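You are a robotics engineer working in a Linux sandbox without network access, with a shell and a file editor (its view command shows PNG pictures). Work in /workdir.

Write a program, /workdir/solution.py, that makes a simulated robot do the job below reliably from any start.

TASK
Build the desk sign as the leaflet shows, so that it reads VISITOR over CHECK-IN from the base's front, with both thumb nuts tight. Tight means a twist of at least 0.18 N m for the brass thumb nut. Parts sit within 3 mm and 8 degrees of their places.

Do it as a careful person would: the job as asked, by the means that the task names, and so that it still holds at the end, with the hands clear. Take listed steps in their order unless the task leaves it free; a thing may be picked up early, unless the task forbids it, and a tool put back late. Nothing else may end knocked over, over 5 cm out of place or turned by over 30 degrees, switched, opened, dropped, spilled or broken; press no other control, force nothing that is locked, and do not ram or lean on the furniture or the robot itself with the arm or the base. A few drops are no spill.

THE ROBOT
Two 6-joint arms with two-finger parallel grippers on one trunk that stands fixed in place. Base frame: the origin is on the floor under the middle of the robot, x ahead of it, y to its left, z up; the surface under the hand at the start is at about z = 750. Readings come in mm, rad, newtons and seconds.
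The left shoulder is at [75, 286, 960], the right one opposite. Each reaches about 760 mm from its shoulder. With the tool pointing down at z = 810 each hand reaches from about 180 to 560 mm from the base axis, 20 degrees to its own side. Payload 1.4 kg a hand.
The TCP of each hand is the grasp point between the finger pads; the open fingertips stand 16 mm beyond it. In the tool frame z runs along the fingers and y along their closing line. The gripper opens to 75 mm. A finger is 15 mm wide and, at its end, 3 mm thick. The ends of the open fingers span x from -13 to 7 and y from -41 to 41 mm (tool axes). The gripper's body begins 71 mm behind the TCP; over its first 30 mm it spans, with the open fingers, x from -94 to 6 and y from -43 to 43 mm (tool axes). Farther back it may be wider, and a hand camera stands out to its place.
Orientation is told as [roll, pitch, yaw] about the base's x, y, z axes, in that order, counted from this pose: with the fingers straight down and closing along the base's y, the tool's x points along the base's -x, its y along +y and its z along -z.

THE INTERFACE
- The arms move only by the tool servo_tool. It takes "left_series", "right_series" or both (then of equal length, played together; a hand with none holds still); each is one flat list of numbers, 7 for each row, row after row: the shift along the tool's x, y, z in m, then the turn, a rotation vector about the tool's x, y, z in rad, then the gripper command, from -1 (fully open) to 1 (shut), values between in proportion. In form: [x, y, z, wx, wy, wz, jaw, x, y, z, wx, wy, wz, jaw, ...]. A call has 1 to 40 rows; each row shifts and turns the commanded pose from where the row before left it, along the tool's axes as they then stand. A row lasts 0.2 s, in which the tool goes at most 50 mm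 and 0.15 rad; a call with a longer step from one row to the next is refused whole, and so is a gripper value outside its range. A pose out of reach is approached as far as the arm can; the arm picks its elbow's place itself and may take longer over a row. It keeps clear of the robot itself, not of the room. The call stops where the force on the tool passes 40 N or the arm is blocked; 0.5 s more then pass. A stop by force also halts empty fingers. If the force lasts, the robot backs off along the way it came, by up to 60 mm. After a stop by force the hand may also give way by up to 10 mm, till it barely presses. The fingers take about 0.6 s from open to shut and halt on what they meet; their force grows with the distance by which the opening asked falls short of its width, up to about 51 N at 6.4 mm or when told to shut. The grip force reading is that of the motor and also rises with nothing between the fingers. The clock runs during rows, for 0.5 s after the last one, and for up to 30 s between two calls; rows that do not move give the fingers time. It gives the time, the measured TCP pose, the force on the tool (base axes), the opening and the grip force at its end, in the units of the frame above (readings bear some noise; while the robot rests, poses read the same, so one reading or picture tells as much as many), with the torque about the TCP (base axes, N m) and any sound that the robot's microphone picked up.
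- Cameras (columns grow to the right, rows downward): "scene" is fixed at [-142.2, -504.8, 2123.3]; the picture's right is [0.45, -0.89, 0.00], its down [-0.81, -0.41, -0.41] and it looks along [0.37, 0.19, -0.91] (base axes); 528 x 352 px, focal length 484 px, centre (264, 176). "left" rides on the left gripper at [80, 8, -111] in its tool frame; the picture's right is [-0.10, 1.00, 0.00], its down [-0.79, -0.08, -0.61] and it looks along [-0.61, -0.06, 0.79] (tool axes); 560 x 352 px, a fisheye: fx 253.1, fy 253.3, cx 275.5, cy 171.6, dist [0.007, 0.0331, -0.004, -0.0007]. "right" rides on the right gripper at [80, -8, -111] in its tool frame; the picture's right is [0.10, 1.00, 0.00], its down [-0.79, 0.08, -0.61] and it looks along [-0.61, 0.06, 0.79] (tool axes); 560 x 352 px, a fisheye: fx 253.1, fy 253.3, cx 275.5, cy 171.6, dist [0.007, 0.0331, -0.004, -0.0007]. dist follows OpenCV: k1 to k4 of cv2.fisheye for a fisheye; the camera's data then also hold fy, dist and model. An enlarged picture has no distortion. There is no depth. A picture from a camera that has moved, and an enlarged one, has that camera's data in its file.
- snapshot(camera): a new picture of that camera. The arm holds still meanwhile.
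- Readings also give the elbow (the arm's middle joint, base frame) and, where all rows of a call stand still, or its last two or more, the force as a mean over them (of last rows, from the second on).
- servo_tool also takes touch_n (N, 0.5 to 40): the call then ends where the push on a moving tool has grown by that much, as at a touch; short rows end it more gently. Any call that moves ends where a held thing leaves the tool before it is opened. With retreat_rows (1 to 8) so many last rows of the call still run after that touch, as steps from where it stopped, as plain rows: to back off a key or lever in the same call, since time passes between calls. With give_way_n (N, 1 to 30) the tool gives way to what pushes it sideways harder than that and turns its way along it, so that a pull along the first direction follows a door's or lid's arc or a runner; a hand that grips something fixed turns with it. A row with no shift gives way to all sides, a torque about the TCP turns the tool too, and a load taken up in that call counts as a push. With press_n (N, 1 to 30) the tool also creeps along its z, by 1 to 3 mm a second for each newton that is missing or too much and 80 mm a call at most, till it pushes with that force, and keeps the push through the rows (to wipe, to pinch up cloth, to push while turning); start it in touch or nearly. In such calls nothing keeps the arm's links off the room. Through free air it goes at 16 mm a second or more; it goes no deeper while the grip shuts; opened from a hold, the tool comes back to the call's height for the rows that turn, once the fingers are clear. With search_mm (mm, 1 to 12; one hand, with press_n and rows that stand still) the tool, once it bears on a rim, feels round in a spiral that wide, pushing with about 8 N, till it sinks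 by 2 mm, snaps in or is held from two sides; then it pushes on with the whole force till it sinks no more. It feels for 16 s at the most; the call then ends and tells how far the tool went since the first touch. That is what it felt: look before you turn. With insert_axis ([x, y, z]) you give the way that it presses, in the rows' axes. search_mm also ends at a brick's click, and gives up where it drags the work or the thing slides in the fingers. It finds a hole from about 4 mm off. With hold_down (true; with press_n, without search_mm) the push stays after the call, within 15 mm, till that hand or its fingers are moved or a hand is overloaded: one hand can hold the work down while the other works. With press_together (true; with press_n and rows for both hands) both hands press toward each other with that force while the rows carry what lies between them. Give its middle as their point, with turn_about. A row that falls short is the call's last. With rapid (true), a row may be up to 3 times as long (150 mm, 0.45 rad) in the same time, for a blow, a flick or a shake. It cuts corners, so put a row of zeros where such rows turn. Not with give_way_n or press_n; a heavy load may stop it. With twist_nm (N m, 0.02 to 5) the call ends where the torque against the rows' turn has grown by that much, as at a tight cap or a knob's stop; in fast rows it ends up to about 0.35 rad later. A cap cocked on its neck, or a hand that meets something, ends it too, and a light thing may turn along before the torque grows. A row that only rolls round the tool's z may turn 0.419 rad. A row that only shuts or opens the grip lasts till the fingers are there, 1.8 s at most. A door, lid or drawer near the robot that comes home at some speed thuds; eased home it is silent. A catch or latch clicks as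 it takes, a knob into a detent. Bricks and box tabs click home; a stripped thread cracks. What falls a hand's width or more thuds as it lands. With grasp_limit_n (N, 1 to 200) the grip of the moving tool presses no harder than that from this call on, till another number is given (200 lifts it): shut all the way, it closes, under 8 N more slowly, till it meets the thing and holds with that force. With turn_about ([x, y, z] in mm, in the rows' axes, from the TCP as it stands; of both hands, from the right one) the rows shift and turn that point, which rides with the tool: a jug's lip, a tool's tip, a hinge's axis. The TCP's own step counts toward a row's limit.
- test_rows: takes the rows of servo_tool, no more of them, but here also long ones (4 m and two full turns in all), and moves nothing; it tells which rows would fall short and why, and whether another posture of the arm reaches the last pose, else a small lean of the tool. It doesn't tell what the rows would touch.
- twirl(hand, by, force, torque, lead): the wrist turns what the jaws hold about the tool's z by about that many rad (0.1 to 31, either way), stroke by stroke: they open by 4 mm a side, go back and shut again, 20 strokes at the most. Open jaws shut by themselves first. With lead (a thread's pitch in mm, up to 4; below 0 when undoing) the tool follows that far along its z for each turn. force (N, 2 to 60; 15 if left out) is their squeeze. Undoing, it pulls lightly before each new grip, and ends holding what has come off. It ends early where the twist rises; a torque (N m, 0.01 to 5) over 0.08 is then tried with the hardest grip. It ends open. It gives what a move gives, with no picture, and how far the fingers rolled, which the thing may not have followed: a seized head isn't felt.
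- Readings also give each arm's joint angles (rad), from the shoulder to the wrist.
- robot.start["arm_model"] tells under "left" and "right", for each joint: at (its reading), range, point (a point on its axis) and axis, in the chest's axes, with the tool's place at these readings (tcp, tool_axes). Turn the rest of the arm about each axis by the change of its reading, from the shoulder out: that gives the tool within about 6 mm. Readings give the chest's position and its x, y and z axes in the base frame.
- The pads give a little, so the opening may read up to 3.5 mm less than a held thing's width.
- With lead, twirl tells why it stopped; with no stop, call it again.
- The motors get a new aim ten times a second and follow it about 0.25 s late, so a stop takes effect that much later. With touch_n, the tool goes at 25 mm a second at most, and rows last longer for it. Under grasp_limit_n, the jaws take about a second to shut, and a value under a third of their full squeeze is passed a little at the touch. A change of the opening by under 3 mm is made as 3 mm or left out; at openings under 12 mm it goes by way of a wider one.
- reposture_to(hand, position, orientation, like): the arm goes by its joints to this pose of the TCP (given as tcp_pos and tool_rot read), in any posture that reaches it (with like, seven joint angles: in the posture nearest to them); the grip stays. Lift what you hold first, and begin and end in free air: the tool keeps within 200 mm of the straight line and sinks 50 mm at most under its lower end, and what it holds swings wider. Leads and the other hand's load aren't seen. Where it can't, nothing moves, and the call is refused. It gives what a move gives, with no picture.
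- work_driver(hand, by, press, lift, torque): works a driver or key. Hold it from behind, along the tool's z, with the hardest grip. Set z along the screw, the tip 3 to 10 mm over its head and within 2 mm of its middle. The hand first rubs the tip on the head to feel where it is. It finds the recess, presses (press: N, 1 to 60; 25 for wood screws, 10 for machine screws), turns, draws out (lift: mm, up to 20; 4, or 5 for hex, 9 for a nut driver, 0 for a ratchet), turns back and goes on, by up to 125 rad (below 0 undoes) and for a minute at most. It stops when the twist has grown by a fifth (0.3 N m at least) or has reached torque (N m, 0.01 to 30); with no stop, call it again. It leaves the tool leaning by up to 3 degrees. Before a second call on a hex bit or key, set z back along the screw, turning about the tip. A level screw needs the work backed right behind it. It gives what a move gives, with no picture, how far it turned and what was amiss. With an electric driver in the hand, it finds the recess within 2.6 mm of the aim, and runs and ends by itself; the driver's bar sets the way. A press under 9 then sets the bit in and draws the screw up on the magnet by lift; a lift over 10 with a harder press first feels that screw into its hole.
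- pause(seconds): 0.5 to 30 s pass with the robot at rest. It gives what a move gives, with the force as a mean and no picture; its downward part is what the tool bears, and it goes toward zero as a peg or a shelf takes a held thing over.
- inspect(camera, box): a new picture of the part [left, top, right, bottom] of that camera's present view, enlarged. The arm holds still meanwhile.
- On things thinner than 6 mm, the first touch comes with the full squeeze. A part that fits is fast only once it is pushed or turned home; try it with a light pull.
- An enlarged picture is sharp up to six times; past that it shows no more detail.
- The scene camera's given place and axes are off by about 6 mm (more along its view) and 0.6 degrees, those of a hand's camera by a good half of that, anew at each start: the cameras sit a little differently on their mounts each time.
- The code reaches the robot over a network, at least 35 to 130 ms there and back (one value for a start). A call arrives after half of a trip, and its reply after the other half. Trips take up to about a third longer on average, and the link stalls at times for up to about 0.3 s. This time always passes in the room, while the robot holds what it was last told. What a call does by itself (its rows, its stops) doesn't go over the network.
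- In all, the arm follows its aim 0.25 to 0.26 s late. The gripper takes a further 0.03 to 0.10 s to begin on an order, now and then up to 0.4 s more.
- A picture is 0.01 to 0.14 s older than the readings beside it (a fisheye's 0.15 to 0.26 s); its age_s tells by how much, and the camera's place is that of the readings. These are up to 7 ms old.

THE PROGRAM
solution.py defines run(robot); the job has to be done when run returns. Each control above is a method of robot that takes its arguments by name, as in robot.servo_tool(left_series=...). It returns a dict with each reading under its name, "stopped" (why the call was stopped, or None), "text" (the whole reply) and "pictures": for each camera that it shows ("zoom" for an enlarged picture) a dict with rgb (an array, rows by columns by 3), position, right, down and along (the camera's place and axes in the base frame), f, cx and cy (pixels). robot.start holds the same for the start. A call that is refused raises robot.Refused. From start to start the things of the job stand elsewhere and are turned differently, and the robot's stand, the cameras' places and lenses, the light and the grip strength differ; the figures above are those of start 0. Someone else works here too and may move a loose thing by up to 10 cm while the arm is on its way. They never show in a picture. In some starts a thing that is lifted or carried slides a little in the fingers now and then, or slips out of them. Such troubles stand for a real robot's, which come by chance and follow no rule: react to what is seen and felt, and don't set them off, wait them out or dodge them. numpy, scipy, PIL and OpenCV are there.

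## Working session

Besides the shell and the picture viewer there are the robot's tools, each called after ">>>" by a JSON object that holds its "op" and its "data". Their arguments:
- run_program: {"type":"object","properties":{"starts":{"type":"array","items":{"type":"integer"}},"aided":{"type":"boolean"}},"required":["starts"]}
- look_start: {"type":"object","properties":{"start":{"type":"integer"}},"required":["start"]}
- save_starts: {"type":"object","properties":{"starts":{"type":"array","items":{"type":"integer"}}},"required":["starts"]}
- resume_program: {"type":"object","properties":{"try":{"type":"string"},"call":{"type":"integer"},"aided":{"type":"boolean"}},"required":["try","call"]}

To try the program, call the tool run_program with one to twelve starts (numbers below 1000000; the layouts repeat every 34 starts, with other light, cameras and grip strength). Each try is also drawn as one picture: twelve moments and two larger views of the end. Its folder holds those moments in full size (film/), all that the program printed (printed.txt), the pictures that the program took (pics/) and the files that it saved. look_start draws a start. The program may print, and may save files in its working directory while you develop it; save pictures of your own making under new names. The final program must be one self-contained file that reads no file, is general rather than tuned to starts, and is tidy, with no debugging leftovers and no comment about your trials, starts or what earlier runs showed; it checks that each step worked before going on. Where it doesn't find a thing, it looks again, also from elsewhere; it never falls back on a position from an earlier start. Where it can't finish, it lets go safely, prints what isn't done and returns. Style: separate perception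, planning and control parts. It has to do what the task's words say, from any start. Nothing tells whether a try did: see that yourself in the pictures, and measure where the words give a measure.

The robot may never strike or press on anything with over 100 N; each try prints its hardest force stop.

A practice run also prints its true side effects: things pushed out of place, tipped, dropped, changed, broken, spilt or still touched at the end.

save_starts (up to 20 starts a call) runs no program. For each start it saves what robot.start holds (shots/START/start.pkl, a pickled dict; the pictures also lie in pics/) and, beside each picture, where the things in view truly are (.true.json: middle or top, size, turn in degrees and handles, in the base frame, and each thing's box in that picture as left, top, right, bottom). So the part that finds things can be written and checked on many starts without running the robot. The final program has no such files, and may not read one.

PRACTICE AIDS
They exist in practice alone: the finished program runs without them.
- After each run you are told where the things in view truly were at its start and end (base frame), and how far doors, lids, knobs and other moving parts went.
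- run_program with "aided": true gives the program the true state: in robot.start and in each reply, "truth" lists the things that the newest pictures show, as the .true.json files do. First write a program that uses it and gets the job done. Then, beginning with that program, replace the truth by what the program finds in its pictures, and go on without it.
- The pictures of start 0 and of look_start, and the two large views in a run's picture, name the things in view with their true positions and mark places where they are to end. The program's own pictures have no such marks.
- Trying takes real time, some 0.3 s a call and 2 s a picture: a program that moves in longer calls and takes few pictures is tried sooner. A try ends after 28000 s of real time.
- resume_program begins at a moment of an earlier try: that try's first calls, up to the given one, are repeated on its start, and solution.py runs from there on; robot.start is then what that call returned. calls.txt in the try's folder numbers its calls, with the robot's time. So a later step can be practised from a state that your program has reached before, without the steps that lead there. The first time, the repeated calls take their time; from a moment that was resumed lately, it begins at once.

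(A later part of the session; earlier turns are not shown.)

```bash
cd /workdir && cat src/00_head.py src/10_geometry.py src/20_arm.py src/30_shapes.py
```

```text
"""Build the desk sign: VISITOR over CHECK-IN, both thumb nuts tight.

Parts: geometry and models, perception, planning, control, the job.
Lengths are in mm, angles in rad, poses are 4 x 4 matrices in the robot's base frame.
"""
import copy
import functools
import itertools
from collections import Counter, namedtuple

import cv2
import numpy as np
from scipy import ndimage
from scipy.sparse import coo_matrix
from scipy.sparse.csgraph import connected_components
from scipy.spatial import ConvexHull, cKDTree
from scipy.spatial.transform import Rotation


class Trouble(Exception):
    """A step didn't work out; `thing` is no longer where it was thought to be."""

    def __init__(self, message, thing=None):
        super().__init__(message)
        self.thing = thing


class Bump(Trouble):
    """An arm has met something, which may have moved."""


class Slip(Trouble):
    """The fingers have lost what they gripped."""

# ======================================================================================
# Geometry
# ======================================================================================

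DEG = np.pi / 180
UP = np.array([0.0, 0.0, 1.0])
FINGERS_DOWN = np.diag([-1.0, 1.0, -1.0])


def rot_x(angle):
    c, s = np.cos(angle), np.sin(angle)
    return np.array([[1, 0, 0], [0, c, -s], [0, s, c]])


def rot_y(angle):
    c, s = np.cos(angle), np.sin(angle)
    return np.array([[c, 0, s], [0, 1, 0], [-s, 0, c]])


def rot_z(angle):
    c, s = np.cos(angle), np.sin(angle)
    return np.array([[c, -s, 0], [s, c, 0], [0, 0, 1]])


def rotation(vector):
    return cv2.Rodrigues(np.array(vector, float))[0]


def rotation_vector(matrix):
    return Rotation.from_matrix(matrix[:3, :3]).as_rotvec()


def frame(axes=None, origin=(0, 0, 0)):
    pose = np.eye(4)
    if axes is not None:
        pose[:3, :3] = axes
    pose[:3, 3] = origin
    return pose


def shift(x, y, z):
    return frame(None, (x, y, z))


def inverse(pose):
    return frame(pose[:3, :3].T, -pose[:3, :3].T @ pose[:3, 3])


def transform(pose, points):
    return np.asarray(points, float) @ pose[:3, :3].T + pose[:3, 3]


def twist_frame(twist):
    return frame(rotation(twist[:3]), twist[3:])


def nudged(pose, twist):
    """The pose turned about its own origin and shifted, both along the base's axes."""
    return frame(rotation(twist[:3]) @ pose[:3, :3], pose[:3, 3] + twist[3:])


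def difference(start, goal):
    """The twist by which `start` has to be nudged to become `goal`."""
    return np.r_[rotation_vector(goal[:3, :3] @ start[:3, :3].T), goal[:3, 3] - start[:3, 3]]


def raised(pose, height):
    return shift(0, 0, height) @ pose


def heading(vector):
    return np.arctan2(vector[1], vector[0])


def unit(vectors):
    return vectors / np.maximum(np.linalg.norm(vectors, axis=-1, keepdims=True), 1e-12)


def tool_down(position, yaw, pitch=0.0, roll=0.0):
    return frame(rot_z(yaw) @ rot_y(pitch) @ rot_x(roll) @ FINGERS_DOWN, position)


def box_corners(low, high):
    return np.array(list(itertools.product(*zip(low, high))), float)


def circle(radius, height, count, centre=(0, 0)):
    angles = (np.arange(count) + 0.5) * 2 * np.pi / count
    return np.c_[centre[0] + radius * np.cos(angles), centre[1] + radius * np.sin(angles),
                 np.full(count, float(height))]


class Solid:
    """A convex body, given by its corners."""

    def __init__(self, corners):
        self.corners = np.array(corners, float)
        self.planes = np.unique(ConvexHull(self.corners).equations.round(5), axis=0)

    @classmethod
    def box(cls, low, high):
        return cls(box_corners(low, high))

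    @classmethod
    def cylinder(cls, radius, bottom, top, centre=(0, 0)):
        return cls(np.r_[circle(radius, bottom, 12, centre), circle(radius, top, 12, centre)])

    def distance(self, points):
        """How far points lie outside the nearest face's plane; negative inside."""
        return (points @ self.planes[:, :3].T + self.planes[:, 3]).max(axis=-1)

    def hides(self, eye, points, margin=0.0):
        """Which sight lines from the eye to the points pass through the body."""
        outside = self.planes[:, :3] @ eye + self.planes[:, 3] - margin
        rate = (points - eye) @ self.planes[:, :3].T
        crossing = -outside / np.where(np.abs(rate) < 1e-9, 1e-9, rate)
        enters = np.where(rate <= -1e-9, crossing, 0).max(axis=-1)
        leaves = np.where(rate > -1e-9, crossing, 1).min(axis=-1)
        return enters < np.minimum(leaves, 1)


# ======================================================================================
# Models: the arms
# ======================================================================================

SIZES = np.array([264.0, 252.24, 44.0, 0.0, 166.3])  # upper arm, forearm, from wrist to TCP
WRIST_LINK, ELBOW_BEND = 74.0, 1.811
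JOINT_LOW = np.array([-2.2, -1.536, 0.035, -1.536, -1.536, -2.059])
JOINT_HIGH = np.array([2.2, 2.059, 3.054, 1.536, 1.536, 2.059])
HOME = np.array([0.0, 0.44, 1.44, 1.26, 0.0, 0.0])
MAX_GAP = 75.0


class Arm:
    """Kinematics of one arm, and how its true pose departs from the one that is read.

    Joints: azimuth, shoulder, elbow, wrist pitch, wrist roll, spin. The errors are joint
    offsets, the foot's tilt and the TCP's error at HOME, the camera's mount, sag under gravity,
    backlash and link sizes. The readings are zeroed at HOME by a shift of the whole arm.
    """

    OFFSET, FOOT, MOUNT, SAG, PLAY, SIZE = (slice(0, 6), slice(6, 12), slice(12, 18), slice(18, 24),
                                            slice(24, 30), slice(30, 35))
    UNITS = np.repeat([DEG, 1.0, DEG, 1.0, DEG, 1.0], [9, 3, 3, 3, 12, 5])
    TYPICAL = UNITS * np.r_[(0, 0.5, 0, -0.5, 0, 0), (0.1, -0.95, 0, -0.3, 0.3, 1.5), np.zeros(6),
                            (0.32, 0, 0.07, 0.13, 0.7, -0.6), (-0.15, -0.06, -0.03, -0.05, -0.09, -0.07),
                            (1.2, 0.4, 0.6, 0, -1.9)]
    SPREAD = UNITS * np.r_[(0.5, 0.25, 0.45, 2.5, 2.0, 2.3), (0.25, 0.4, 0.2, 0.8, 0.8, 1.0),
                           (0.22, 0.24, 0.16, 2.2, 2.2, 4.3), (0.08, 0.25, 0.03, 0.06, 0.06, 0.2),
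                           [0.025] * 6, (0.7, 0.7, 0.8, 0.6, 0.6)]

    def __init__(self, side, mount):
        self.side, self.mount = side, mount
        self.foot = np.array([60.0, -300.0 if side == "right" else 300.0, 960.0])
        self.assume(self.TYPICAL)

    def assume(self, errors):
        """Take these to be the arm's errors."""
        self.errors, self.sizes, self.zeroing = errors, SIZES + errors[self.SIZE], np.zeros(3)
        self.true_mount = self.mount @ twist_frame(errors[self.MOUNT])
        self.footing = frame(rotation(errors[self.FOOT][:3]), self.foot) @ shift(*-self.foot)
        self.zeroing = (self.forward(HOME) - self.true_tool(HOME))[:3, 3] + errors[self.FOOT][3:]
        self.footing = shift(*self.zeroing) @ self.footing
        return self

    def carry(self, motion):
        """Change the errors so that the true poses follow a rigid motion of the room."""
        errors = self.errors.copy()
        errors[self.FOOT] = np.r_[rotation_vector(motion @ self.footing),
                                  (motion @ self.true_tool(HOME) - self.forward(HOME))[:3, 3]]
        self.assume(errors)

    @staticmethod
    def _slopes(joints):
        """How far the upper arm, the forearm and the wrist link point below the level."""
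        return np.cumsum(joints[1:4]) - [np.pi / 2, ELBOW_BEND, np.pi / 2]

    def skeleton(self, joints, sizes=SIZES):
        """Places of the shoulder, the elbow and the two wrist joints."""
        slopes = self._slopes(joints)
        links = np.array([*sizes[:2], WRIST_LINK])
        out = 20 + np.r_[0, np.cumsum(links * np.cos(slopes))]
        down = np.r_[0, np.cumsum(links * np.sin(slopes))]
        return self.foot + np.c_[out * np.cos(joints[0]), out * np.sin(joints[0]), -down]

    def forward(self, joints, sizes=SIZES):
        pitch = self._slopes(joints)[2] - np.pi / 2
        axes = tool_down((0, 0, 0), joints[0], pitch, joints[4])[:3, :3] @ rot_z(joints[5])
        return frame(axes, self.skeleton(joints, sizes)[3] + axes @ sizes[2:])

    def backward(self, poses, sizes=SIZES):
        """Joints for read poses, regardless of their ranges; NaN where they are too far."""
        axes, (upper, fore) = poses[..., :3, :3], sizes[:2]
        x, y, z = np.moveaxis(poses[..., :3, 3] - axes @ sizes[2:] - self.foot, -1, 0)
        azimuth = np.arctan2(y, x)
        cos, sin = np.cos(azimuth)[..., None], np.sin(azimuth)[..., None]
        ahead = cos * axes[..., 0, :] + sin * axes[..., 1, :]
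        aside = cos * axes[..., 1, :] - sin * axes[..., 0, :]
        pitch = np.arctan2(-ahead[..., 2], -axes[..., 2, 2])
        roll, spin = np.arcsin(np.clip(aside[..., 2], -1, 1)), np.arctan2(aside[..., 0], aside[..., 1])
        out, down = np.hypot(x, y) - 20 + WRIST_LINK * np.sin(pitch), -z - WRIST_LINK * np.cos(pitch)
        cosine = (out**2 + down**2 - upper**2 - fore**2) / (2 * upper * fore)
        bend = np.arccos(np.where(np.abs(cosine) > 1, np.nan, cosine))
        shoulder = np.pi / 2 + np.arctan2(down, out) - np.arctan2(fore * np.sin(bend), upper + fore * cosine)
        elbow = bend - np.pi / 2 + ELBOW_BEND
        return np.stack([azimuth, shoulder, elbow, pitch + np.pi - shoulder - elbow, roll, spin], -1)

    def point_rates(self, joints, point):
        """How fast a point of the tool moves with each joint."""
        places = [transform(self.forward(joints + step), point) for step in np.eye(7, 6) * 1e-4]
        return (np.array(places[:6]) - places[6]) / 1e-4

    @staticmethod
    def bend(joints):
        """How far the elbow is from straight."""
        return joints[..., 2] + np.pi / 2 - ELBOW_BEND

    def _stretch(self, joints):
        """The elbow's bend, and the zeroing's part along the arm as a share of its length."""
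        along = self.zeroing[0] * np.cos(joints[..., 0]) + self.zeroing[1] * np.sin(joints[..., 0])
        return self.bend(joints), np.abs(along) / SIZES[:2].sum()

    def room(self, joints):
        """How far the joints are from the nearest end of range, or from too straight an elbow."""
        bend, share = self._stretch(joints)
        return np.minimum(np.minimum(joints - JOINT_LOW, JOINT_HIGH - joints).min(-1),
                          bend - np.maximum(0.14, np.sqrt(6 * share)))

    def _bending(self, joints, preload):
        """How far the joints truly lie beyond their readings. The zeroing acts through the
        elbow, and so falls short where that is nearly straight."""
        slopes = self._slopes(joints)
        upper, fore, hand = np.cos(slopes) * [1, 1, np.cos(joints[4])]
        sideways = np.sin(slopes[2]) * np.sin(joints[4])
        loads = self.errors[self.SAG] * [upper, fore, hand, fore, hand, sideways]
        bend, share = self._stretch(joints)
        short = 2 * np.arccos(np.cos(bend / 2) * np.cos(share / np.sin(max(bend, 0.2) / 2))) - abs(bend)
        sag = np.array([0, loads[:3].sum() - 0.49 * short, loads[3] + short, loads[4] - 0.51 * short, loads[5], 0])
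        return self.errors[self.OFFSET] + sag + self.errors[self.PLAY] * preload

    def true_tool(self, joints, preload=0.0):
        return self.footing @ self.forward(joints + self._bending(joints, preload), self.sizes)

    def true_camera(self, joints, preload=0.0):
        return self.true_tool(joints, preload) @ self.true_mount

    def camera_response(self, joints, preload):
        """The camera's twist, in its own axes, for one spread of each error."""
        back = inverse(self.true_camera(joints, preload))
        moved = [back @ copy.copy(self).assume(self.errors + step).true_camera(joints, preload)
                 for step in np.diag(self.SPREAD) * 0.01]
        return np.array([np.r_[rotation_vector(m), m[:3, 3]] for m in moved]).T / 0.01

    def _true_joints(self, tools):
        return self.backward(inverse(self.footing) @ tools, self.sizes)

    def rough_joints(self, tools):
        """About the joint readings at which the tool truly has these poses."""
        return self._true_joints(tools) - self.errors[self.OFFSET]

    def joints_for(self, tool, preload=0.0, margin=0.03):
        """Joint readings at which the tool truly has this pose; None if out of reach."""
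        bent = self._true_joints(tool)
        if np.isnan(bent).any():
            return None
        joints = bent - self.errors[self.OFFSET]
        for _ in range(8):
            joints, before = bent - self._bending(joints, preload), joints
            if np.abs(joints - before).max() < 0.003:
                break
        return joints if self.room(joints) > margin else None


def preload_of(command, joints):
    """To which side of its backlash each joint is driven, from -1 to 1."""
    return np.clip((command - joints) / 0.0015, -1, 1)

# ======================================================================================
# Models: the things of the job and the gripper
# ======================================================================================
# Every part's x points away from the reader, its y to the reader's left and its z up.

DESK = 750.0
TILE = np.array([12.0, 30.0, 48.0])
SLOT_SIZE, SLOT_PITCH, SLOT_DEPTH = (13.2, 31.2), 34.0, 7.0
LOWER_ROW, UPPER_ROW = "CHECK-IN", "VISITOR"
HALF_LENGTH, POST_Y = 168.0, 152.0
PLATE_TOP, BASE_TOP = 6.0, 22.0
POST_STEPS = ((8.5, 63.5), (6.0, 119.5), (3.0, 143.5))
POST_TIP = POST_STEPS[-1][1]
NUT_HEAD, NUT_COLLAR, NUT_SEAT = (12.7, -3.0, 8.0), (8.0, -8.0, -3.0), 137.5
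TRAY_TOP, TRAY_FLOOR, CRADLE_TOP = 11.0, 5.0, 14.0

# What tells the inner side of an edge from the outer one; from RIDGE on any change will do.
BLUE, WARM, BRASS, BRIGHT, DARK, DIM, RIDGE, BORE = range(8)
Edges = namedtuple("Edges", "points along inward cue")


def join_edges(parts):
    parts = [Edges(np.zeros((0, 3)), np.zeros((0, 3)), np.zeros((0, 3)), np.zeros(0, int)), *parts]
    return Edges(*(np.concatenate(column) for column in zip(*parts)))


def line_edge(start, end, inward, cue, step=3.0, trim=1.5):
    start, end = np.array(start, float), np.array(end, float)
    length = np.linalg.norm(end - start)
    along = (end - start) / length
    count = max(2, int(length / step))
    points = start + np.linspace(trim, length - trim, count)[:, None] * along
    return Edges(points, np.tile(along, (count, 1)), np.tile(inward, (count, 1)) * 1.0,
                 np.full(count, cue))


def ring_edge(radius, height, centre, cue, outside=False, count=16):
    points = circle(radius, height, count, centre)
    radial = circle(1, 0, count)
    return Edges(points, np.cross(UP, radial), radial if outside else -radial, np.full(count, cue))


def box_outline(eye, low, high, cue, step, bevel=0.0, pinched=None):
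    """The edges of a box that bound it as seen from the eye. If it is pinched along an axis, all
    edges in view that run from finger to finger count, and the more."""
    bounds, axes, parts = np.array([low, high], float), np.eye(3), []
    facing = np.array([eye < bounds[0], eye > bounds[1]])
    for a, b, c in ((0, 1, 2), (0, 2, 1), (1, 2, 0)):
        for i, j in itertools.product((0, 1), (0, 1)):
            faces = int(facing[i, a]) + facing[j, b]
            if faces == 1 or (faces == 2 and c == pinched):
                inward = (1 - 2 * i) * axes[a] + (1 - 2 * j) * axes[b]
                corner = bounds[i, a] * axes[a] + bounds[j, b] * axes[b] + bevel * inward
                style = (DIM if faces == 1 else RIDGE, np.ptp(bounds[:, c]) / 20) if c == pinched else (cue, step)
                parts.append(line_edge(*corner + bounds[:, c, None] * axes[c], inward, *style))
    return parts


def cylinder_outline(eye, radius, bottom, top, centre, cue, step=3.0):
    offset = eye[:2] - centre
    if np.linalg.norm(offset) < radius + 3:
        return []
    parts = []
    for side in (-1, 1):
        angle = heading(offset) + side * np.arccos(radius / np.linalg.norm(offset))
        radial = np.array([np.cos(angle), np.sin(angle), 0])
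        foot = np.r_[centre, 0] + radius * radial
        parts.append(line_edge(foot + bottom * UP, foot + top * UP, -radial, cue, step))
    return parts


def slot_y(index, count):
    return ((count - 1) / 2 - index) * SLOT_PITCH


def slot_rims(count, height):
    x, y = np.array(SLOT_SIZE) / 2
    parts = []
    for middle in slot_y(np.arange(count), count):
        for s in (-1, 1):
            parts.append(line_edge((s * x, middle - y, height), (s * x, middle + y, height),
                                   (s, 0, 0), BRIGHT, 5.0, 3.0))
            parts.append(line_edge((-x, middle + s * y, height), (x, middle + s * y, height),
                                   (0, s, 0), BRIGHT, 3.0, 2.5))
    return parts


class Thing:
    """A rigid part: its pose, its convex pieces and the edges by which it is seen."""

    solids, pinched = (), None
    slack = (0.5 * DEG, 0.5)  # how far it may be off square and off the middle between the pads
    steadiness = 0.016  # the agreement that it takes to believe in a slide, per mm or degree

    def __init__(self, pose):
        self.pose = pose

    @property
    def bulk(self):
        """The pieces that a hand keeps clear of."""
        return self.solids

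    @property
    def corners(self):
        return transform(self.pose, np.concatenate([solid.corners for solid in self.solids]))

    @property
    def place(self):
        return self.pose[:3, 3]

    def distance(self, points):
        local = transform(inverse(self.pose), points)
        return np.min([solid.distance(local) for solid in self.solids], axis=0)


class Tile(Thing):
    """Its origin is its middle; the letter is on the face toward -x."""

    solids = (Solid.box(-TILE / 2, TILE / 2),)
    radius, colour, name = 30.0, "blue", "a tile"
    core = box_corners((-2, -9, -17), (2, 9, 17))
    letter, stood, slack = None, False, (0.05 * DEG, 0.15)

    @property
    def aliases(self):
        """Turns that leave it looking the same, as far as is known. One that was found standing
        keeps its upper end."""
        same = not self.stood and (self.letter is None or self.letter in SAME_UPSIDE_DOWN)
        return [np.eye(4), *[frame(rot_x(np.pi))] * same]

    def pose_like(self, other):
        """Of the poses in which it fills the same room, the one most like another."""
        poses = [self.pose @ np.diag([x, y, x * y, 1]) for x in (1, -1) for y in (1, -1)]
        return max(poses, key=lambda pose: np.trace(pose[:3, :3].T @ other[:3, :3]))

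    def outline(self, eye):
        return join_edges(box_outline(eye, -TILE / 2, TILE / 2, BLUE, 3.0, 0.25, self.pinched))


class Nut(Thing):
    """Its origin is its middle; z runs from the collar to the knurled head."""

    solids = (Solid.cylinder(*NUT_HEAD), Solid.cylinder(*NUT_COLLAR))
    radius, colour, name = 16.0, "brass", "a thumb nut"
    core = circle(8, 3, 8)
    aliases = [frame(rot_z(angle * DEG)) for angle in range(0, 360, 15)]

    def pose_like(self, other):
        """Its pose with its y level, so that the fingers can close along it."""
        axis = self.pose[:3, 2]
        level = unit(np.cross(UP, axis)) if abs(axis[2]) < 0.9999 else other[:3, 1] * (1, 1, 0)
        return frame(np.c_[np.cross(unit(level), axis), unit(level), axis], self.place)

    def outline(self, eye):
        parts = []
        for radius, bottom, top in (NUT_HEAD, NUT_COLLAR):
            parts += cylinder_outline(eye, radius, bottom, top, (0, 0), BRASS, 2.0)
            for height, up in ((bottom, -1), (top, 1)):
                ring = ring_edge(radius, height, (0, 0), BRASS, count=32)
                bounds = ((eye[2] - height) * up > 0) != (((ring.points - eye) * ring.inward).sum(1) > 0)
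                ring = ring._replace(inward=ring.inward - up * UP)
                parts.append(Edges(*(column[bounds] for column in ring)))
        edges = join_edges(parts)
        beyond = eye + 2 * (edges.points - 0.5 * edges.inward - eye)
        bounds = ~np.any([solid.hides(eye, beyond) for solid in self.solids], axis=0)
        bores = [ring_edge(3.1, height, (0, 0), BORE, count=24)
                 for height in (NUT_HEAD[2], NUT_COLLAR[1]) if unit(eye - height * UP)[2] * np.sign(height) > 0.25]
        return join_edges([Edges(*(column[bounds] for column in edges)), *bores])


class Tray(Thing):
    """A flat block with a grid of slots and the peg for a nut."""

    solids = (Solid.box((-100, -85, 0), (100, 85, TRAY_TOP)),
              *(Solid.cylinder(2.5, TRAY_TOP, TRAY_TOP + 9, (-75, y)) for y in (-52, 0)))
    slots = [(x, y) for x in (75, 0) for y in (-52, 0, 52)] + [(-75, 52)]
    radius = 135.0


class Cradle(Thing):
    """A plate with two bars, across which the rails lie side by side."""

    solids = (Solid.box((-52, -98, 0), (52, 98, 4)),
              *(Solid.box((-52, y - 8, 0), (52, y + 8, CRADLE_TOP)) for y in (-90, 90)))
    radius, lanes = 115.0, (-31, 31)


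class Leaflet(Thing):
    """A leaning board; its origin is the middle of its foot."""

    face = frame(rot_y(30 * DEG))
    solids = (Solid(np.r_[transform(face, box_corners((0, -212, 0), (6, 212, 308))),
                          box_corners((0, -212, 0), (170, 212, 0))]),)
    radius = 380.0
    plan_middle, plan_half = np.array([0, -100, 51.0]), np.array([0, 92.4, 22.4])

    def outline(self, eye):
        """The edges of the sign's dark plan, which is printed at the lower right."""
        ways = np.array([(0, -1, -1), (0, 1, -1), (0, 1, 1), (0, -1, 1)])
        corners = transform(self.face, self.plan_middle + ways * self.plan_half)
        return join_edges([line_edge(a, b, corners.mean(0) - (a + b) / 2, DARK, 5.0)
                           for a, b in zip(corners, np.roll(corners, 1, 0))])


class Stand(Thing):
    """The slab on which the robot's arms stand; it reaches over the desk's edge."""

    bounds = ((-100, -435, 800), (160, 435, 860))
    solids = (Solid.box(*bounds), Solid.cylinder(60, 860, 1010, (60, -300)),
              Solid.cylinder(60, 860, 1010, (60, 300)))
    radius = 1200.0

    def outline(self, eye):
        edges = join_edges(box_outline(eye, *self.bounds, DARK, 15.0))
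        return Edges(*(column[edges.points[:, 0] > 90] for column in edges))


class Base(Thing):
    """Its origin is on the desk, under the middle of the row of slots."""

    radius = 230.0
    posts = [(0.0, -POST_Y), (0.0, POST_Y)]
    strip = ((-20, -HALF_LENGTH, PLATE_TOP), (20, HALF_LENGTH, BASE_TOP))
    solids = (Solid.box(*strip), Solid.box((-45, -172, 0), (45, 172, PLATE_TOP)),
              *(Solid.cylinder(radius, BASE_TOP, top, post)
                for post in posts for radius, top in POST_STEPS))
    bulk = (*solids, *(Solid.cylinder(6, BASE_TOP, POST_TIP, post) for post in posts))
    row, height = LOWER_ROW, BASE_TOP
    rims = slot_rims(len(row), height)

    def outline(self, eye):
        parts = box_outline(eye, *self.strip, WARM, 8.0) + self.rims
        for post in self.posts:
            bottom = BASE_TOP
            for radius, top in POST_STEPS:
                parts += cylinder_outline(eye, radius, bottom, top - 1, post, WARM)
                bottom = top
        return join_edges(parts)


class Sign(Thing):
    """The room that the finished sign takes, in the frame of its base."""

    solids = (Solid.box((-14, -HALF_LENGTH, BASE_TOP), (14, HALF_LENGTH, POST_TIP + 3)),)


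class Rail(Thing):
    """Its origin is the middle of its underside."""

    radius, colour, row, steadiness = 170.0, "wood", UPPER_ROW, 0.004
    core = np.c_[np.tile((-9, 9), 12), np.linspace(-160, 160, 24), np.full(24, 9)]
    aliases = [np.eye(4), frame(rot_z(np.pi))]

    def __init__(self, pose, slotted):
        super().__init__(pose)
        self.slotted, self.name = slotted, "the slotted rail" if slotted else "the top rail"
        self.seat = POST_STEPS[0 if slotted else 1][1]
        self.height, self.hole = (14.0, 6.65) if slotted else (10.0, 3.75)
        self.bounds = ((-14, -HALF_LENGTH, 0), (14, HALF_LENGTH, self.height))
        self.solids = (Solid.box(*self.bounds),)
        self.rims = [ring_edge(self.hole, self.height, post, BRIGHT, True) for post in Base.posts]
        if slotted:
            self.rims += slot_rims(len(self.row), self.height)

    def outline(self, eye):
        return join_edges(box_outline(eye, *self.bounds, WARM, 8.0) + self.rims)


class Fingertips(Thing):
    """The open fingers as their own camera sees them; they tell how it is mounted."""

    def __init__(self, picture):
        self.picture = picture

    @property
    def pose(self):
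        return self.picture.tool

    def outline(self, eye):
        parts = []
        for s in (-1, 1):
            parts += [line_edge((6.9, s * 40.15, 12), (7, s * 43.65, -8), (0, -s, 0), DARK, 2, 0),
                      line_edge((7, s * 46.8, -18), (7, s * 57.7, -44), (0, -s, 0), DARK, 2.8, 0),
                      line_edge((-14.2, s * 37.5, 6), (-30.2, s * 37.5, -18), (0, s, 0), DARK, 2.8, 0),
                      line_edge((5.9, s * 38.5, 16), (5.9, s * 39.3, 16), (0, 0, -1), DARK, 0.25, 0)]
        return join_edges(parts)


FINGER_SECTIONS = ((16, -8, 3), (-10, -26, 6.5), (-48, -58, 22), (-60, -94, 23))


@functools.lru_cache(maxsize=None)
def gripper_solids(gap):
    """The fingers and the body, in the tool's frame."""
    def slab(z, back, thickness, side):
        return [(x, side * (gap / 2 + t), z) for x in (back, 7) for t in (0, thickness)]

    fingers = [Solid(slab(*lower, side) + slab(*upper, side))
               for side in (-1, 1) for lower, upper in zip(FINGER_SECTIONS, FINGER_SECTIONS[1:])]
    width = max(43, gap / 2 + 23)
    return fingers + [Solid.box((-94, -width, -101), (7, width, -60)),
                      Solid.cylinder(32, -200, -101, (-44, 0))]


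def arc(centre, radii, start, end):
    angles = np.linspace(start, end, 24) * DEG
    return list(np.c_[np.cos(angles), np.sin(angles)] * radii + centre)


STROKES = {
    "-": [[(-5, 0), (5, 0)]],
    "C": [arc((1, 0), (8.3, 11.7), 35, 325)],
    "E": [[(7, 11.5), (-6.5, 11.5), (-6.5, -11.5), (7, -11.5)], [(-6.5, 0), (4.5, 0)]],
    "H": [[(-7.3, 11.5), (-7.3, -11.5)], [(7.3, 11.5), (7.3, -11.5)], [(-7.3, 0), (7.3, 0)]],
    "I": [[(0, 11.5), (0, -11.5)]],
    "K": [[(-6.5, 11.5), (-6.5, -11.5)], [(7.3, 11.5), (-6.5, -2)], [(-2, 2), (7.5, -11.5)]],
    "N": [[(-7.3, -11.5), (-7.3, 11.5), (7.3, -11.5), (7.3, 11.5)]],
    "O": [arc((0, 0), (8.3, 11.7), 0, 360)],
    "R": [[(-6, -11.5), (-6, 11.5), *arc((1, 5.7), 5.8, 90, -90), (-6, 0)], [(0, 0), (7, -11.5)]],
    "S": [arc((0, 5.8), (6.5, 5.8), 25, 270) + arc((0, -5.8), (6.5, 5.8), 90, -155)],
    "T": [[(-8, 11.5), (8, 11.5)], [(0, 11.5), (0, -11.5)]],
    "V": [[(-8.3, 11.5), (0, -11.5), (8.3, 11.5)]],
}
SAME_UPSIDE_DOWN = "-HINOS"
```

```bash
cd /workdir && cat src/40_picture.py src/45_adjust.py src/55_letters.py
```

```text
# ======================================================================================
# Perception: pictures
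# ======================================================================================

# For each cue: the weights of the log colours, the least level inside, the least step across the
# edge, the pixels by which the edge shows too far inward, and its roughness in mm.
CUES = np.array([(-1, 0, 1, 0.1, 0.15, 0.17, 0.12),
                 (1, 0, -1, 0.25, 0.18, 0.15, 0.12),
                 (0, 1, -1, 0.15, 0.1, 0.17, 0.4),
                 (0.33, 0.33, 0.33, -9, 0.12, -0.25, 0.12),
                 (-0.33, -0.33, -0.33, -9, 0.3, 0, 0.12),
                 (-1, 0, 0, -9, 0.2, 0, 0.3),
                 (0, 0, 0, -9, 0.2, 0, 0.3),
                 (0, 0, 0, -9, 0.3, 0, 0.12)])
CUE_WEIGHTS, (CUE_LEVEL, CUE_CONTRAST, CUE_BIAS, CUE_ROUGHNESS) = CUES[:, :3], CUES[:, 3:].T

Sighting = namedtuple("Sighting", "picture thing points normals expected")


def camera_pose(data):
    u, _, vt = np.linalg.svd(np.array([data["right"], data["down"], data["along"]], float).T)
    return frame(u @ vt, data["position"])


def sample(image, pixels):
    """Values of an image at pixel places of any shape."""
    count = pixels.size // 2
    flat = np.resize(np.clip(pixels, -9, 9999).astype(np.float32), (count // 1000 + 1, 1000, 2))
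    values = cv2.remap(image.astype(np.float32), flat, None, cv2.INTER_LINEAR)
    return values.reshape(-1, *image.shape[2:])[:count].reshape(pixels.shape[:-1] + image.shape[2:])


class Picture:
    """A picture of a hand camera, with the arm's state in which it was taken."""

    def __init__(self, data, arm, command, gap, white):
        self.rgb = np.asarray(data["rgb"], np.uint8)
        self.arm, self.gap = arm, gap
        self.focal = np.array([data["f"], data.get("fy", data["f"])], float)
        self.centre = np.array([data["cx"], data["cy"]], float) - 0.5
        self.distortion = np.array(data["dist"]) if data.get("model") == "fisheye" else None
        self.joints = arm.backward(camera_pose(data) @ inverse(arm.mount))
        self.preload = preload_of(command, self.joints)
        self.white = white
        self.wobble = np.zeros(6)
        self.masks = {}
        self.response = None
        self.update()

    def update(self):
        self.pose = self.arm.true_camera(self.joints, self.preload) @ twist_frame(self.wobble)
        self.tool = self.pose @ inverse(self.arm.true_mount)
        self.eye = self.pose[:3, 3]

    def seen_from(self, joints):
        """The same lens in another posture, for working out what it would show."""
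        view = copy.copy(self)
        view.joints, view.wobble = joints, np.zeros(6)
        view.update()
        return view

    def blind_to(self, things):
        """A copy in which nothing is seen where these small things show."""
        view, free = copy.copy(self), self.mask("open").copy()
        for thing in things:
            grown = thing.corners + 4 * unit(thing.corners - thing.place)
            cv2.fillConvexPoly(free, cv2.convexHull(self.project(grown).round().astype(np.int32)), 0)
        view.masks = {**self.masks, "open": free}
        return view

    def _bent(self, angles):
        return angles * np.polyval(np.r_[self.distortion[::-1], 1], angles**2)

    def project(self, points):
        return self.pixels((points - self.eye) @ self.pose[:3, :3])

    def pixels(self, local):
        """Where points show that are given in the camera's axes."""
        if self.distortion is None:
            scale = 1 / np.maximum(local[..., 2], 1e-3)
        else:
            radius = np.maximum(np.hypot(local[..., 0], local[..., 1]), 1e-9)
            scale = self._bent(np.minimum(np.arctan2(radius, local[..., 2]), 1.6)) / radius
        return local[..., :2] * scale[..., None] * self.focal + self.centre

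    def rays(self, pixels):
        """Unit sight lines in the camera's axes."""
        plane = (pixels - self.centre) / self.focal
        if self.distortion is None:
            return unit(np.concatenate([plane, np.ones_like(plane[..., :1])], -1))
        radius = np.linalg.norm(plane, axis=-1, keepdims=True)
        table = np.linspace(0, 1.5, 600)
        angle = np.interp(radius, self._bent(table), table)
        return np.concatenate([unit(plane) * np.sin(angle), np.cos(angle)], -1)

    def on_level(self, pixels, height):
        """Where the sight lines of these pixels come down to a height."""
        rays = self.rays(pixels) @ self.pose[:3, :3].T
        return self.eye + rays * (height - self.eye[2]) / np.minimum(rays[..., 2:], -1e-3)

    def in_frame(self, pixels, border=3):
        inside = np.all((pixels >= border) & (pixels < np.array(self.rgb.shape[1::-1]) - border), -1)
        if self.distortion is not None:
            inside &= np.linalg.norm(pixels - self.centre, axis=-1) < 284 - border
        return inside

    def behind_gripper(self, points, margin):
        eye = self.arm.true_mount[:3, 3]
        local = transform(inverse(self.tool), points)
        return np.any([s.hides(eye, local, margin) for s in gripper_solids(round(self.gap))], 0)

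    def logs(self):
        """Logarithms of the colours; the desk is neutral."""
        return np.log(cv2.GaussianBlur(self.rgb.astype(np.float32), (0, 0), 0.7) + 6) - self.white

    def mask(self, name):
        if name not in self.masks:
            self.masks[name] = getattr(self, "_mask_" + name)().astype(np.uint8)
        return self.masks[name]

    def _mask_open(self):
        height, width = self.rgb.shape[:2]
        pixels = np.stack(np.meshgrid(np.arange(1.5, width, 4), np.arange(1.5, height, 4)), -1)
        far = transform(self.pose, 500 * self.rays(pixels))
        free = self.in_frame(pixels, 1) & ~self.behind_gripper(far, 3.0)
        return cv2.resize(free.astype(np.uint8), (width, height), interpolation=cv2.INTER_NEAREST)

    def _mask_blue(self):
        blue = (self.logs() @ CUE_WEIGHTS[BLUE] > 0.21).astype(np.uint8)
        disc = cv2.getStructuringElement(cv2.MORPH_ELLIPSE, (int(self.focal[0] / 80) * 2 + 1,) * 2)
        return ndimage.binary_fill_holes(cv2.morphologyEx(blue, cv2.MORPH_CLOSE, disc))

    def _mask_brass(self):
        red, green, blue = np.moveaxis(self.logs(), 2, 0)
        return (green - blue > 0.6) & (green - blue > 1.3 * (red - green))

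    def _mask_wood(self):
        return (self.logs() @ CUE_WEIGHTS[WARM] > 0.27) & (self.mask("brass") == 0)

    def shows(self, name, points):
        """Whether the points are in view, and whether they have that colour there."""
        return self.shows_at(name, self.project(points))

    def shows_at(self, name, pixels):
        pixels = np.rint(pixels).astype(int)
        column = np.clip(pixels[..., 0], 0, self.rgb.shape[1] - 1)
        row = np.clip(pixels[..., 1], 0, self.rgb.shape[0] - 1)
        seen = (column == pixels[..., 0]) & (row == pixels[..., 1])
        seen &= self.mask("open")[row, column] > 0
        return seen, seen & (self.mask(name)[row, column] > 0)

    def hidden(self, points, things, margin=0.5):
        hidden = np.zeros(points.shape[:-1], bool)
        for thing in things:
            back = inverse(thing.pose)
            eye, local = transform(back, self.eye), transform(back, points)
            near = np.linalg.norm(np.cross(unit(local - eye), eye), axis=-1) < thing.radius + 2
            if near.any():
                for solid in thing.solids:
                    hidden[near] |= solid.hides(eye, local[near], margin)
        return hidden

    def sight(self, thing, reach, others=()):
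        """Find the thing's edges within `reach` mm of where they are expected."""
        edges = thing.outline(transform(inverse(thing.pose), self.eye))
        points = transform(thing.pose, edges.points)
        pixels = self.project(points)
        keep = self.in_frame(pixels, 5)
        if keep.any() and thing.solids:
            keep[keep] = ~(self.behind_gripper(points[keep], 1.0)
                           | self.hidden(points[keep], [thing], -0.4)
                           | self.hidden(points[keep], [o for o in others if o is not thing]))
        edges, points, pixels = Edges(*(c[keep] for c in edges)), points[keep], pixels[keep]
        if not keep.any():
            return Sighting(self, thing, points, points, 0)
        axes = thing.pose[:3, :3].T
        along = unit(self.project(points + 0.1 * edges.along @ axes) - pixels)
        across = along[:, ::-1] * [1, -1]
        inner = self.project(points + 0.1 * edges.inward @ axes) - pixels
        across *= np.where((inner * across).sum(1) < 0, -1, 1)[:, None]
        distance = np.linalg.norm(points - self.eye, axis=1)
        window = np.clip(reach * self.focal[0] / distance, 1.5, 40)
        offset, found = self._search(pixels, across, window, edges.cue)
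        pixels = pixels + (offset - CUE_BIAS[edges.cue])[:, None] * across
        normals = unit(np.cross(self.rays(pixels), self.rays(pixels + along)))
        normals /= np.hypot(0.4 / self.focal[0], CUE_ROUGHNESS[edges.cue] / distance)[:, None]
        return Sighting(self, thing, edges.points[found], normals[found], len(points))

    def _search(self, pixels, across, window, cue):
        """The step of the right kind along each search line, to a fraction of a pixel."""
        steps = np.arange(-np.ceil(window.max()) - 3, np.ceil(window.max()) + 3.1, 0.5)
        lines = pixels[:, None] + steps[:, None] * across[:, None]
        along = across[:, None, ::-1] * [1, -1]
        strips = sample(self.rgb, np.stack([lines - along, lines, lines + along]))
        colours = strips.mean(0)
        askew = np.linalg.norm(ndimage.gaussian_filter1d(strips[2] - strips[0], 1.6, axis=1), axis=2) / 4
        slope = np.linalg.norm(ndimage.gaussian_filter1d(colours, 1.6, axis=1, order=1), axis=2)
        logs = ndimage.gaussian_filter1d(np.log(colours + 6) - self.white, 1.0, axis=1)
        inner, outer, cue = np.roll(logs, -3, 1), np.roll(logs, 3, 1), cue[:, None]
        contrast = np.where(cue >= RIDGE, np.linalg.norm(inner - outer, axis=2),
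                            ((inner - outer) * CUE_WEIGHTS[cue]).sum(2))
        good = (slope >= np.roll(slope, 1, 1)) & (slope > np.roll(slope, -1, 1)) & (slope > 1.0)
        good &= (contrast > CUE_CONTRAST[cue]) & ((inner * CUE_WEIGHTS[cue]).sum(2) > CUE_LEVEL[cue])
        good &= (cue < RIDGE) | (askew < 0.5 * slope)
        if BLUE in cue:
            good &= (cue != BLUE) | (np.roll(sample(self.mask("blue"), lines), 5, 1) < 0.5)
        good &= (np.abs(steps) <= window[:, None]) & self.in_frame(lines, 2)
        score = good * np.sqrt(slope) * contrast * np.exp(-(steps / window[:, None])**2)
        best, rows = np.clip(score.argmax(1), 1, len(steps) - 2), np.arange(len(pixels))
        before, peak, after = (slope[rows, best + k] for k in (-1, 0, 1))
        fraction = (before - after) / np.minimum(2 * (before - 2 * peak + after), -1e-6)
        return steps[best] + 0.5 * np.clip(fraction, -1, 1), good[rows, best]


def balance_white(pictures):
    """The colour cast of one camera, from the bright grey surfaces below it."""
    casts = []
    for picture in pictures:
        logs = picture.logs()[10:130, 150:410].reshape(-1, 3) + picture.white
        logs = logs[logs.mean(1) > np.median(logs.mean(1))]
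        casts.append(np.median(logs - logs[:, 1:2], axis=0))
    return np.median(casts, axis=0).astype(np.float32)


# ======================================================================================
# Perception: fitting arms and things to what is seen
# ======================================================================================

# How far a picture's pose may be off: in the survey to which the arm is fitted, and elsewhere.
WOBBLE, UNSURE = np.r_[[0.08 * DEG] * 3, [0.35] * 3], np.r_[[0.3 * DEG] * 3, [0.6] * 3]
FREE = np.r_[[30 * DEG] * 3, [30.0] * 3]
LEVEL = np.r_[1e-5, 1e-5, 30 * DEG, 30.0, 30.0, 10.0]
ON_LEVEL, LEANING = np.r_[LEVEL[:5], 1e-3], np.r_[8 * DEG, 8 * DEG, LEVEL[2:]]
UPRIGHT = np.r_[0.3 * DEG, 0.3 * DEG, 30 * DEG, 30.0, 30.0, 3.0]
SPOT_HEIGHT, SPOT_SPREAD = DESK + 28, 6.0


def spread_along(pose, spread):
    """A spread that is given in a pose's own axes."""
    return np.kron(np.eye(2), pose[:3, :3]) * spread


def misfit(sighting):
    """Errors of a sighting, and how they change with the camera's and the thing's twist."""
    picture, thing = sighting.picture, sighting.thing
    world = transform(thing.pose, sighting.points)
    local = (world - picture.eye) @ picture.pose[:3, :3]
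    normals = sighting.normals / np.linalg.norm(local, axis=1, keepdims=True)
    turned = normals @ picture.pose[:3, :3].T
    return ((normals * local).sum(1), -np.c_[np.cross(local, normals), normals],
            np.c_[np.cross(world - thing.place, turned), turned])


def agreement(sightings):
    """About the share of the expected edge points that were found where they belong."""
    good = sum(np.exp(-(misfit(s)[0] / 3)**2).sum() for s in sightings if len(s.points))
    return good / max(sum(s.expected for s in sightings), 20)


def adjust(sightings, loose, arms=(), wobble=WOBBLE, rounds=4, tolerance=1.5):
    """Robust least squares over arm errors, single pictures' poses and things' poses.

    `loose` maps each thing that may move to its expected pose and the spread about it: six
    numbers for the base's axes, or a matrix whose columns are the twists of one spread.
    """
    loose = {thing: (pose, np.diag(spread) if spread.ndim == 1 else spread)
             for thing, (pose, spread) in loose.items()}
    sightings = [s for s in sightings if len(s.points)]
    pictures = [] if wobble is None else list(dict.fromkeys(s.picture for s in sightings))
    columns, size = {}, 0
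    for key, count in [*((a, len(Arm.SPREAD)) for a in arms), *((k, 6) for k in [*pictures, *loose])]:
        columns[key] = np.arange(size, size + count)
        size += count
    for _ in range(rounds):
        matrix, gradient = np.eye(size), np.zeros(size)
        for arm in arms:
            gradient[columns[arm]] = (arm.errors - Arm.TYPICAL) / Arm.SPREAD
        for picture in pictures:
            gradient[columns[picture]] = picture.wobble / wobble
        for thing, (expected, spread) in loose.items():
            gradient[columns[thing]] = np.linalg.solve(spread, difference(expected, thing.pose))
        for sighting in sightings:
            picture, thing = sighting.picture, sighting.thing
            errors, by_camera, by_thing = misfit(sighting)
            blocks = []
            if isinstance(thing, Fingertips):
                blocks.append((columns[picture.arm][Arm.MOUNT], by_camera * Arm.SPREAD[Arm.MOUNT]))
            else:
                if picture in columns:
                    blocks.append((columns[picture], by_camera * wobble))
                if picture.arm in columns:
                    if picture.response is None:
                        picture.response = picture.arm.camera_response(picture.joints, picture.preload)
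                    blocks.append((columns[picture.arm], by_camera @ picture.response))
                if thing in loose:
                    blocks.append((columns[thing], by_thing @ loose[thing][1]))
            if not blocks:
                continue
            index = np.concatenate([b[0] for b in blocks])
            slopes = np.concatenate([b[1] for b in blocks], axis=1)
            weighted = slopes.T / (1 + (errors / tolerance)**2)
            matrix[np.ix_(index, index)] += weighted @ slopes
            gradient[index] += weighted @ errors
        step = -np.linalg.solve(matrix, gradient)
        for arm in arms:
            arm.assume(arm.errors + step[columns[arm]] * Arm.SPREAD)
        for picture in pictures:
            picture.wobble = picture.wobble + step[columns[picture]] * wobble
            picture.update()
        for thing, (_, spread) in loose.items():
            thing.pose = nudged(thing.pose, spread @ step[columns[thing]])


def refine(thing, pictures, others, reaches, spread=FREE, far=520.0, wobble=None):
    """Fit a thing's pose to its edges in pictures whose poses stay; gives the agreement."""
    pictures = [copy.copy(p) for p in pictures if np.linalg.norm(p.eye - thing.place) < far]
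    expected, sightings = thing.pose, []
    for reach in reaches:
        sightings = [p.sight(thing, reach, others) for p in pictures]
        adjust(sightings, {thing: (expected, spread)}, wobble=wobble, rounds=3, tolerance=max(1.5, reach))
    return agreement(sightings)


def sight_fingers(arm, pictures):
    """Fit the camera's mount to the fingers, which stay dark while all else changes."""
    picture = copy.copy(pictures[0])
    picture.rgb = np.sort([p.rgb for p in pictures], axis=0)[-2]
    for reach in (9, 5, 2.5, 1.5):
        sighting = picture.sight(Fingertips(picture), reach)
        adjust([sighting], {}, [arm], tolerance=max(1.5, 2 * reach))
    for other in pictures:
        other.update()
    return sighting


def tile_spots(picture):
    """Middles of the blue patches that have a tile's size, as pixels."""
    count, labels, stats, middles = cv2.connectedComponentsWithStats(picture.mask("blue"))
    cut = np.bincount(labels[picture.mask("open") == 0], minlength=count) > 0
    distance = np.linalg.norm(picture.on_level(middles, SPOT_HEIGHT) - picture.eye, axis=1)
    area = stats[:, cv2.CC_STAT_AREA] * (distance / picture.focal[0])**2
    return middles[~cut & (distance < 520) & (area > 250) & (area < 2200)]


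def align_roughly(arm, pictures):
    """Fit an arm's errors so that the tiles fall on the same spots in all its pictures."""
    spots = [tile_spots(p) for p in pictures]
    owner = np.concatenate([np.full(len(s), i) for i, s in enumerate(spots)])
    responses = [p.pose[:3, :3] @ arm.camera_response(p.joints, p.preload).reshape(2, 3, -1)
                 for p in pictures]
    free = np.ones(len(Arm.SPREAD), bool)
    free[Arm.MOUNT] = False
    rise = np.zeros(len(owner))
    for width in (22, 18, 15, 12, 10, 8, 6, 5, 4, 4, 3, 3):
        places, slopes, leans = [], [], []
        for picture, pixels, (turn, move) in zip(pictures, spots, responses):
            rays = picture.on_level(pixels, SPOT_HEIGHT) - picture.eye
            motion = move + np.cross(turn.T, rays[:, None]).transpose(0, 2, 1)
            motion -= (rays / rays[:, 2:])[:, :, None] * motion[:, 2:]
            places.append((picture.eye + rays)[:, :2])
            slopes.append(motion[:, :2] * free)
            leans.append(SPOT_SPREAD * rays[:, :2] / rays[:, 2:])
        places, slopes, leans = map(np.concatenate, (places, slopes, leans))
        lifted = places + leans * rise[:, None]
        first, second = cKDTree(lifted).query_pairs(3 * width, output_type="ndarray").T
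        weights = np.exp(-((lifted[first] - lifted[second])**2).sum(1) / (2 * width**2))
        weights *= owner[first] != owner[second]
        links = coo_matrix((weights > 0.3, (first, second)), (len(owner),) * 2).toarray()
        count, group = connected_components(links, directed=False)
        slopes = np.concatenate([slopes, leans[:, :, None] * np.eye(count)[group][:, None]], axis=2)
        slopes = slopes[first] - slopes[second]
        weighted = (slopes * weights[:, None, None] / (3 * width**2)).reshape(-1, slopes.shape[2]).T
        matrix = np.eye(len(weighted)) + weighted @ slopes.reshape(-1, len(weighted))
        gradient = np.r_[free * (arm.errors - Arm.TYPICAL) / Arm.SPREAD, np.zeros(count)]
        step = -np.linalg.solve(matrix, gradient + weighted @ (places[first] - places[second]).ravel())
        arm.assume(arm.errors + step[:len(free)] * Arm.SPREAD)
        rise = step[len(free):][group]
        for picture in pictures:
            picture.update()


# ======================================================================================
# Perception: the letters
# ======================================================================================

FACE_STEP, GLYPH_HALF, GLYPH_PLAY = 0.5, np.array([12.0, 16.5]), 2.5
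HALF_TURNS = frame(rot_x(np.pi)), frame(rot_z(np.pi))


def face_points(half):
    """A grid on a tile's letter face: rows downward, columns to the reader's right."""
    right, down = np.meshgrid(*(np.arange(-h, h + 0.1, FACE_STEP) for h in half))
    return np.stack([np.full_like(right, -TILE[0] / 2 - 0.7), -right, -down], -1)


@functools.lru_cache(maxsize=None)
def glyph(letter):
    spots = -face_points(GLYPH_HALF)[..., 1:] * [1, -1]
    lines = [np.linspace(a, b, 40) for stroke in STROKES[letter] for a, b in zip(stroke, stroke[1:])]
    distance = cKDTree(np.concatenate(lines)).query(spots)[0]
    return (1 / (1 + np.exp((distance - 2.2) / 0.4))).astype(np.float32)


def face_view(picture, pose, others, play=GLYPH_PLAY):
    """A tile's letter face as it would look from straight ahead, and the pixels per mm in the
    worse direction; None if it can't be seen."""
    points = transform(pose, face_points(GLYPH_HALF + play))
    probes, way = transform(pose, face_points((9.5, 14))[::8, ::8]), picture.eye - pose[:3, 3]
    facing = -unit(way) @ pose[:3, 0]
    if facing < 0.2 or not np.all(picture.shows("open", probes)[0] & ~picture.hidden(probes, others)):
        return None, 0.0
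    red = sample(picture.rgb[..., 0], picture.project(points))
    return red, facing * picture.focal[0] / np.linalg.norm(way)


def marking(view):
    """How much the brightest marks on a face stand out."""
    low, high = np.percentile(view[12:-12, 12:-12] + 6, (30, 96))
    return np.log(high / low)


def guess_face(tile, pictures, others):
    """Turn a tile's frame so that the face that more likely bears the letter is toward -x."""
    def evidence(pose):
        views = [face_view(picture, pose, others) for picture in pictures]
        view, detail = max(views, key=lambda view: view[1])
        return detail * (min(marking(view), 0.7) - 0.35) if detail else 0.0

    tile.pose = max((tile.pose, tile.pose @ HALF_TURNS[1]), key=evidence)
    tile.stood = tile.pose[2, 2] > 0.95


def read_face(tile, picture, others):
    """The letter on a tile's -x face and whether it is upside down there; "" for a blank
    face, None if it can't be told."""
    seen = Tile(tile.pose)
    refine(seen, [picture], others, (6, 3, 2), np.r_[[1 * DEG] * 3, 3.0, 3.0, 2.0], 900)
    view, detail = face_view(picture, seen.pose, others)
    if detail < 0.8:
        return None, False
    if marking(view) < 0.25:
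        return "", False
    scores = sorted((cv2.matchTemplate(np.rot90(view, 2 * turned).copy(), glyph(letter),
                                       cv2.TM_CCOEFF_NORMED).max(), letter, turned)
                    for letter in STROKES for turned in range(1 + (letter not in SAME_UPSIDE_DOWN)))
    (second, _, _), (best, letter, turned) = scores[-2:]
    return (letter if best > 0.7 and best > second + 0.04 else None), bool(turned)


def letter_offset(letter, pose, picture, others, play=8.0):
    """How far below and to the right of its place a letter shows on a tile's face; None if the
    face can't be seen, inf if the letter isn't there."""
    view, _ = face_view(picture, pose, others, play)
    if view is None:
        return None
    scores = cv2.matchTemplate(view, glyph(letter), cv2.TM_CCOEFF_NORMED)
    cell = np.array(np.unravel_index(scores.argmax(), scores.shape))
    return cell * FACE_STEP - play if scores.max() > 0.72 else np.full(2, np.inf)
```

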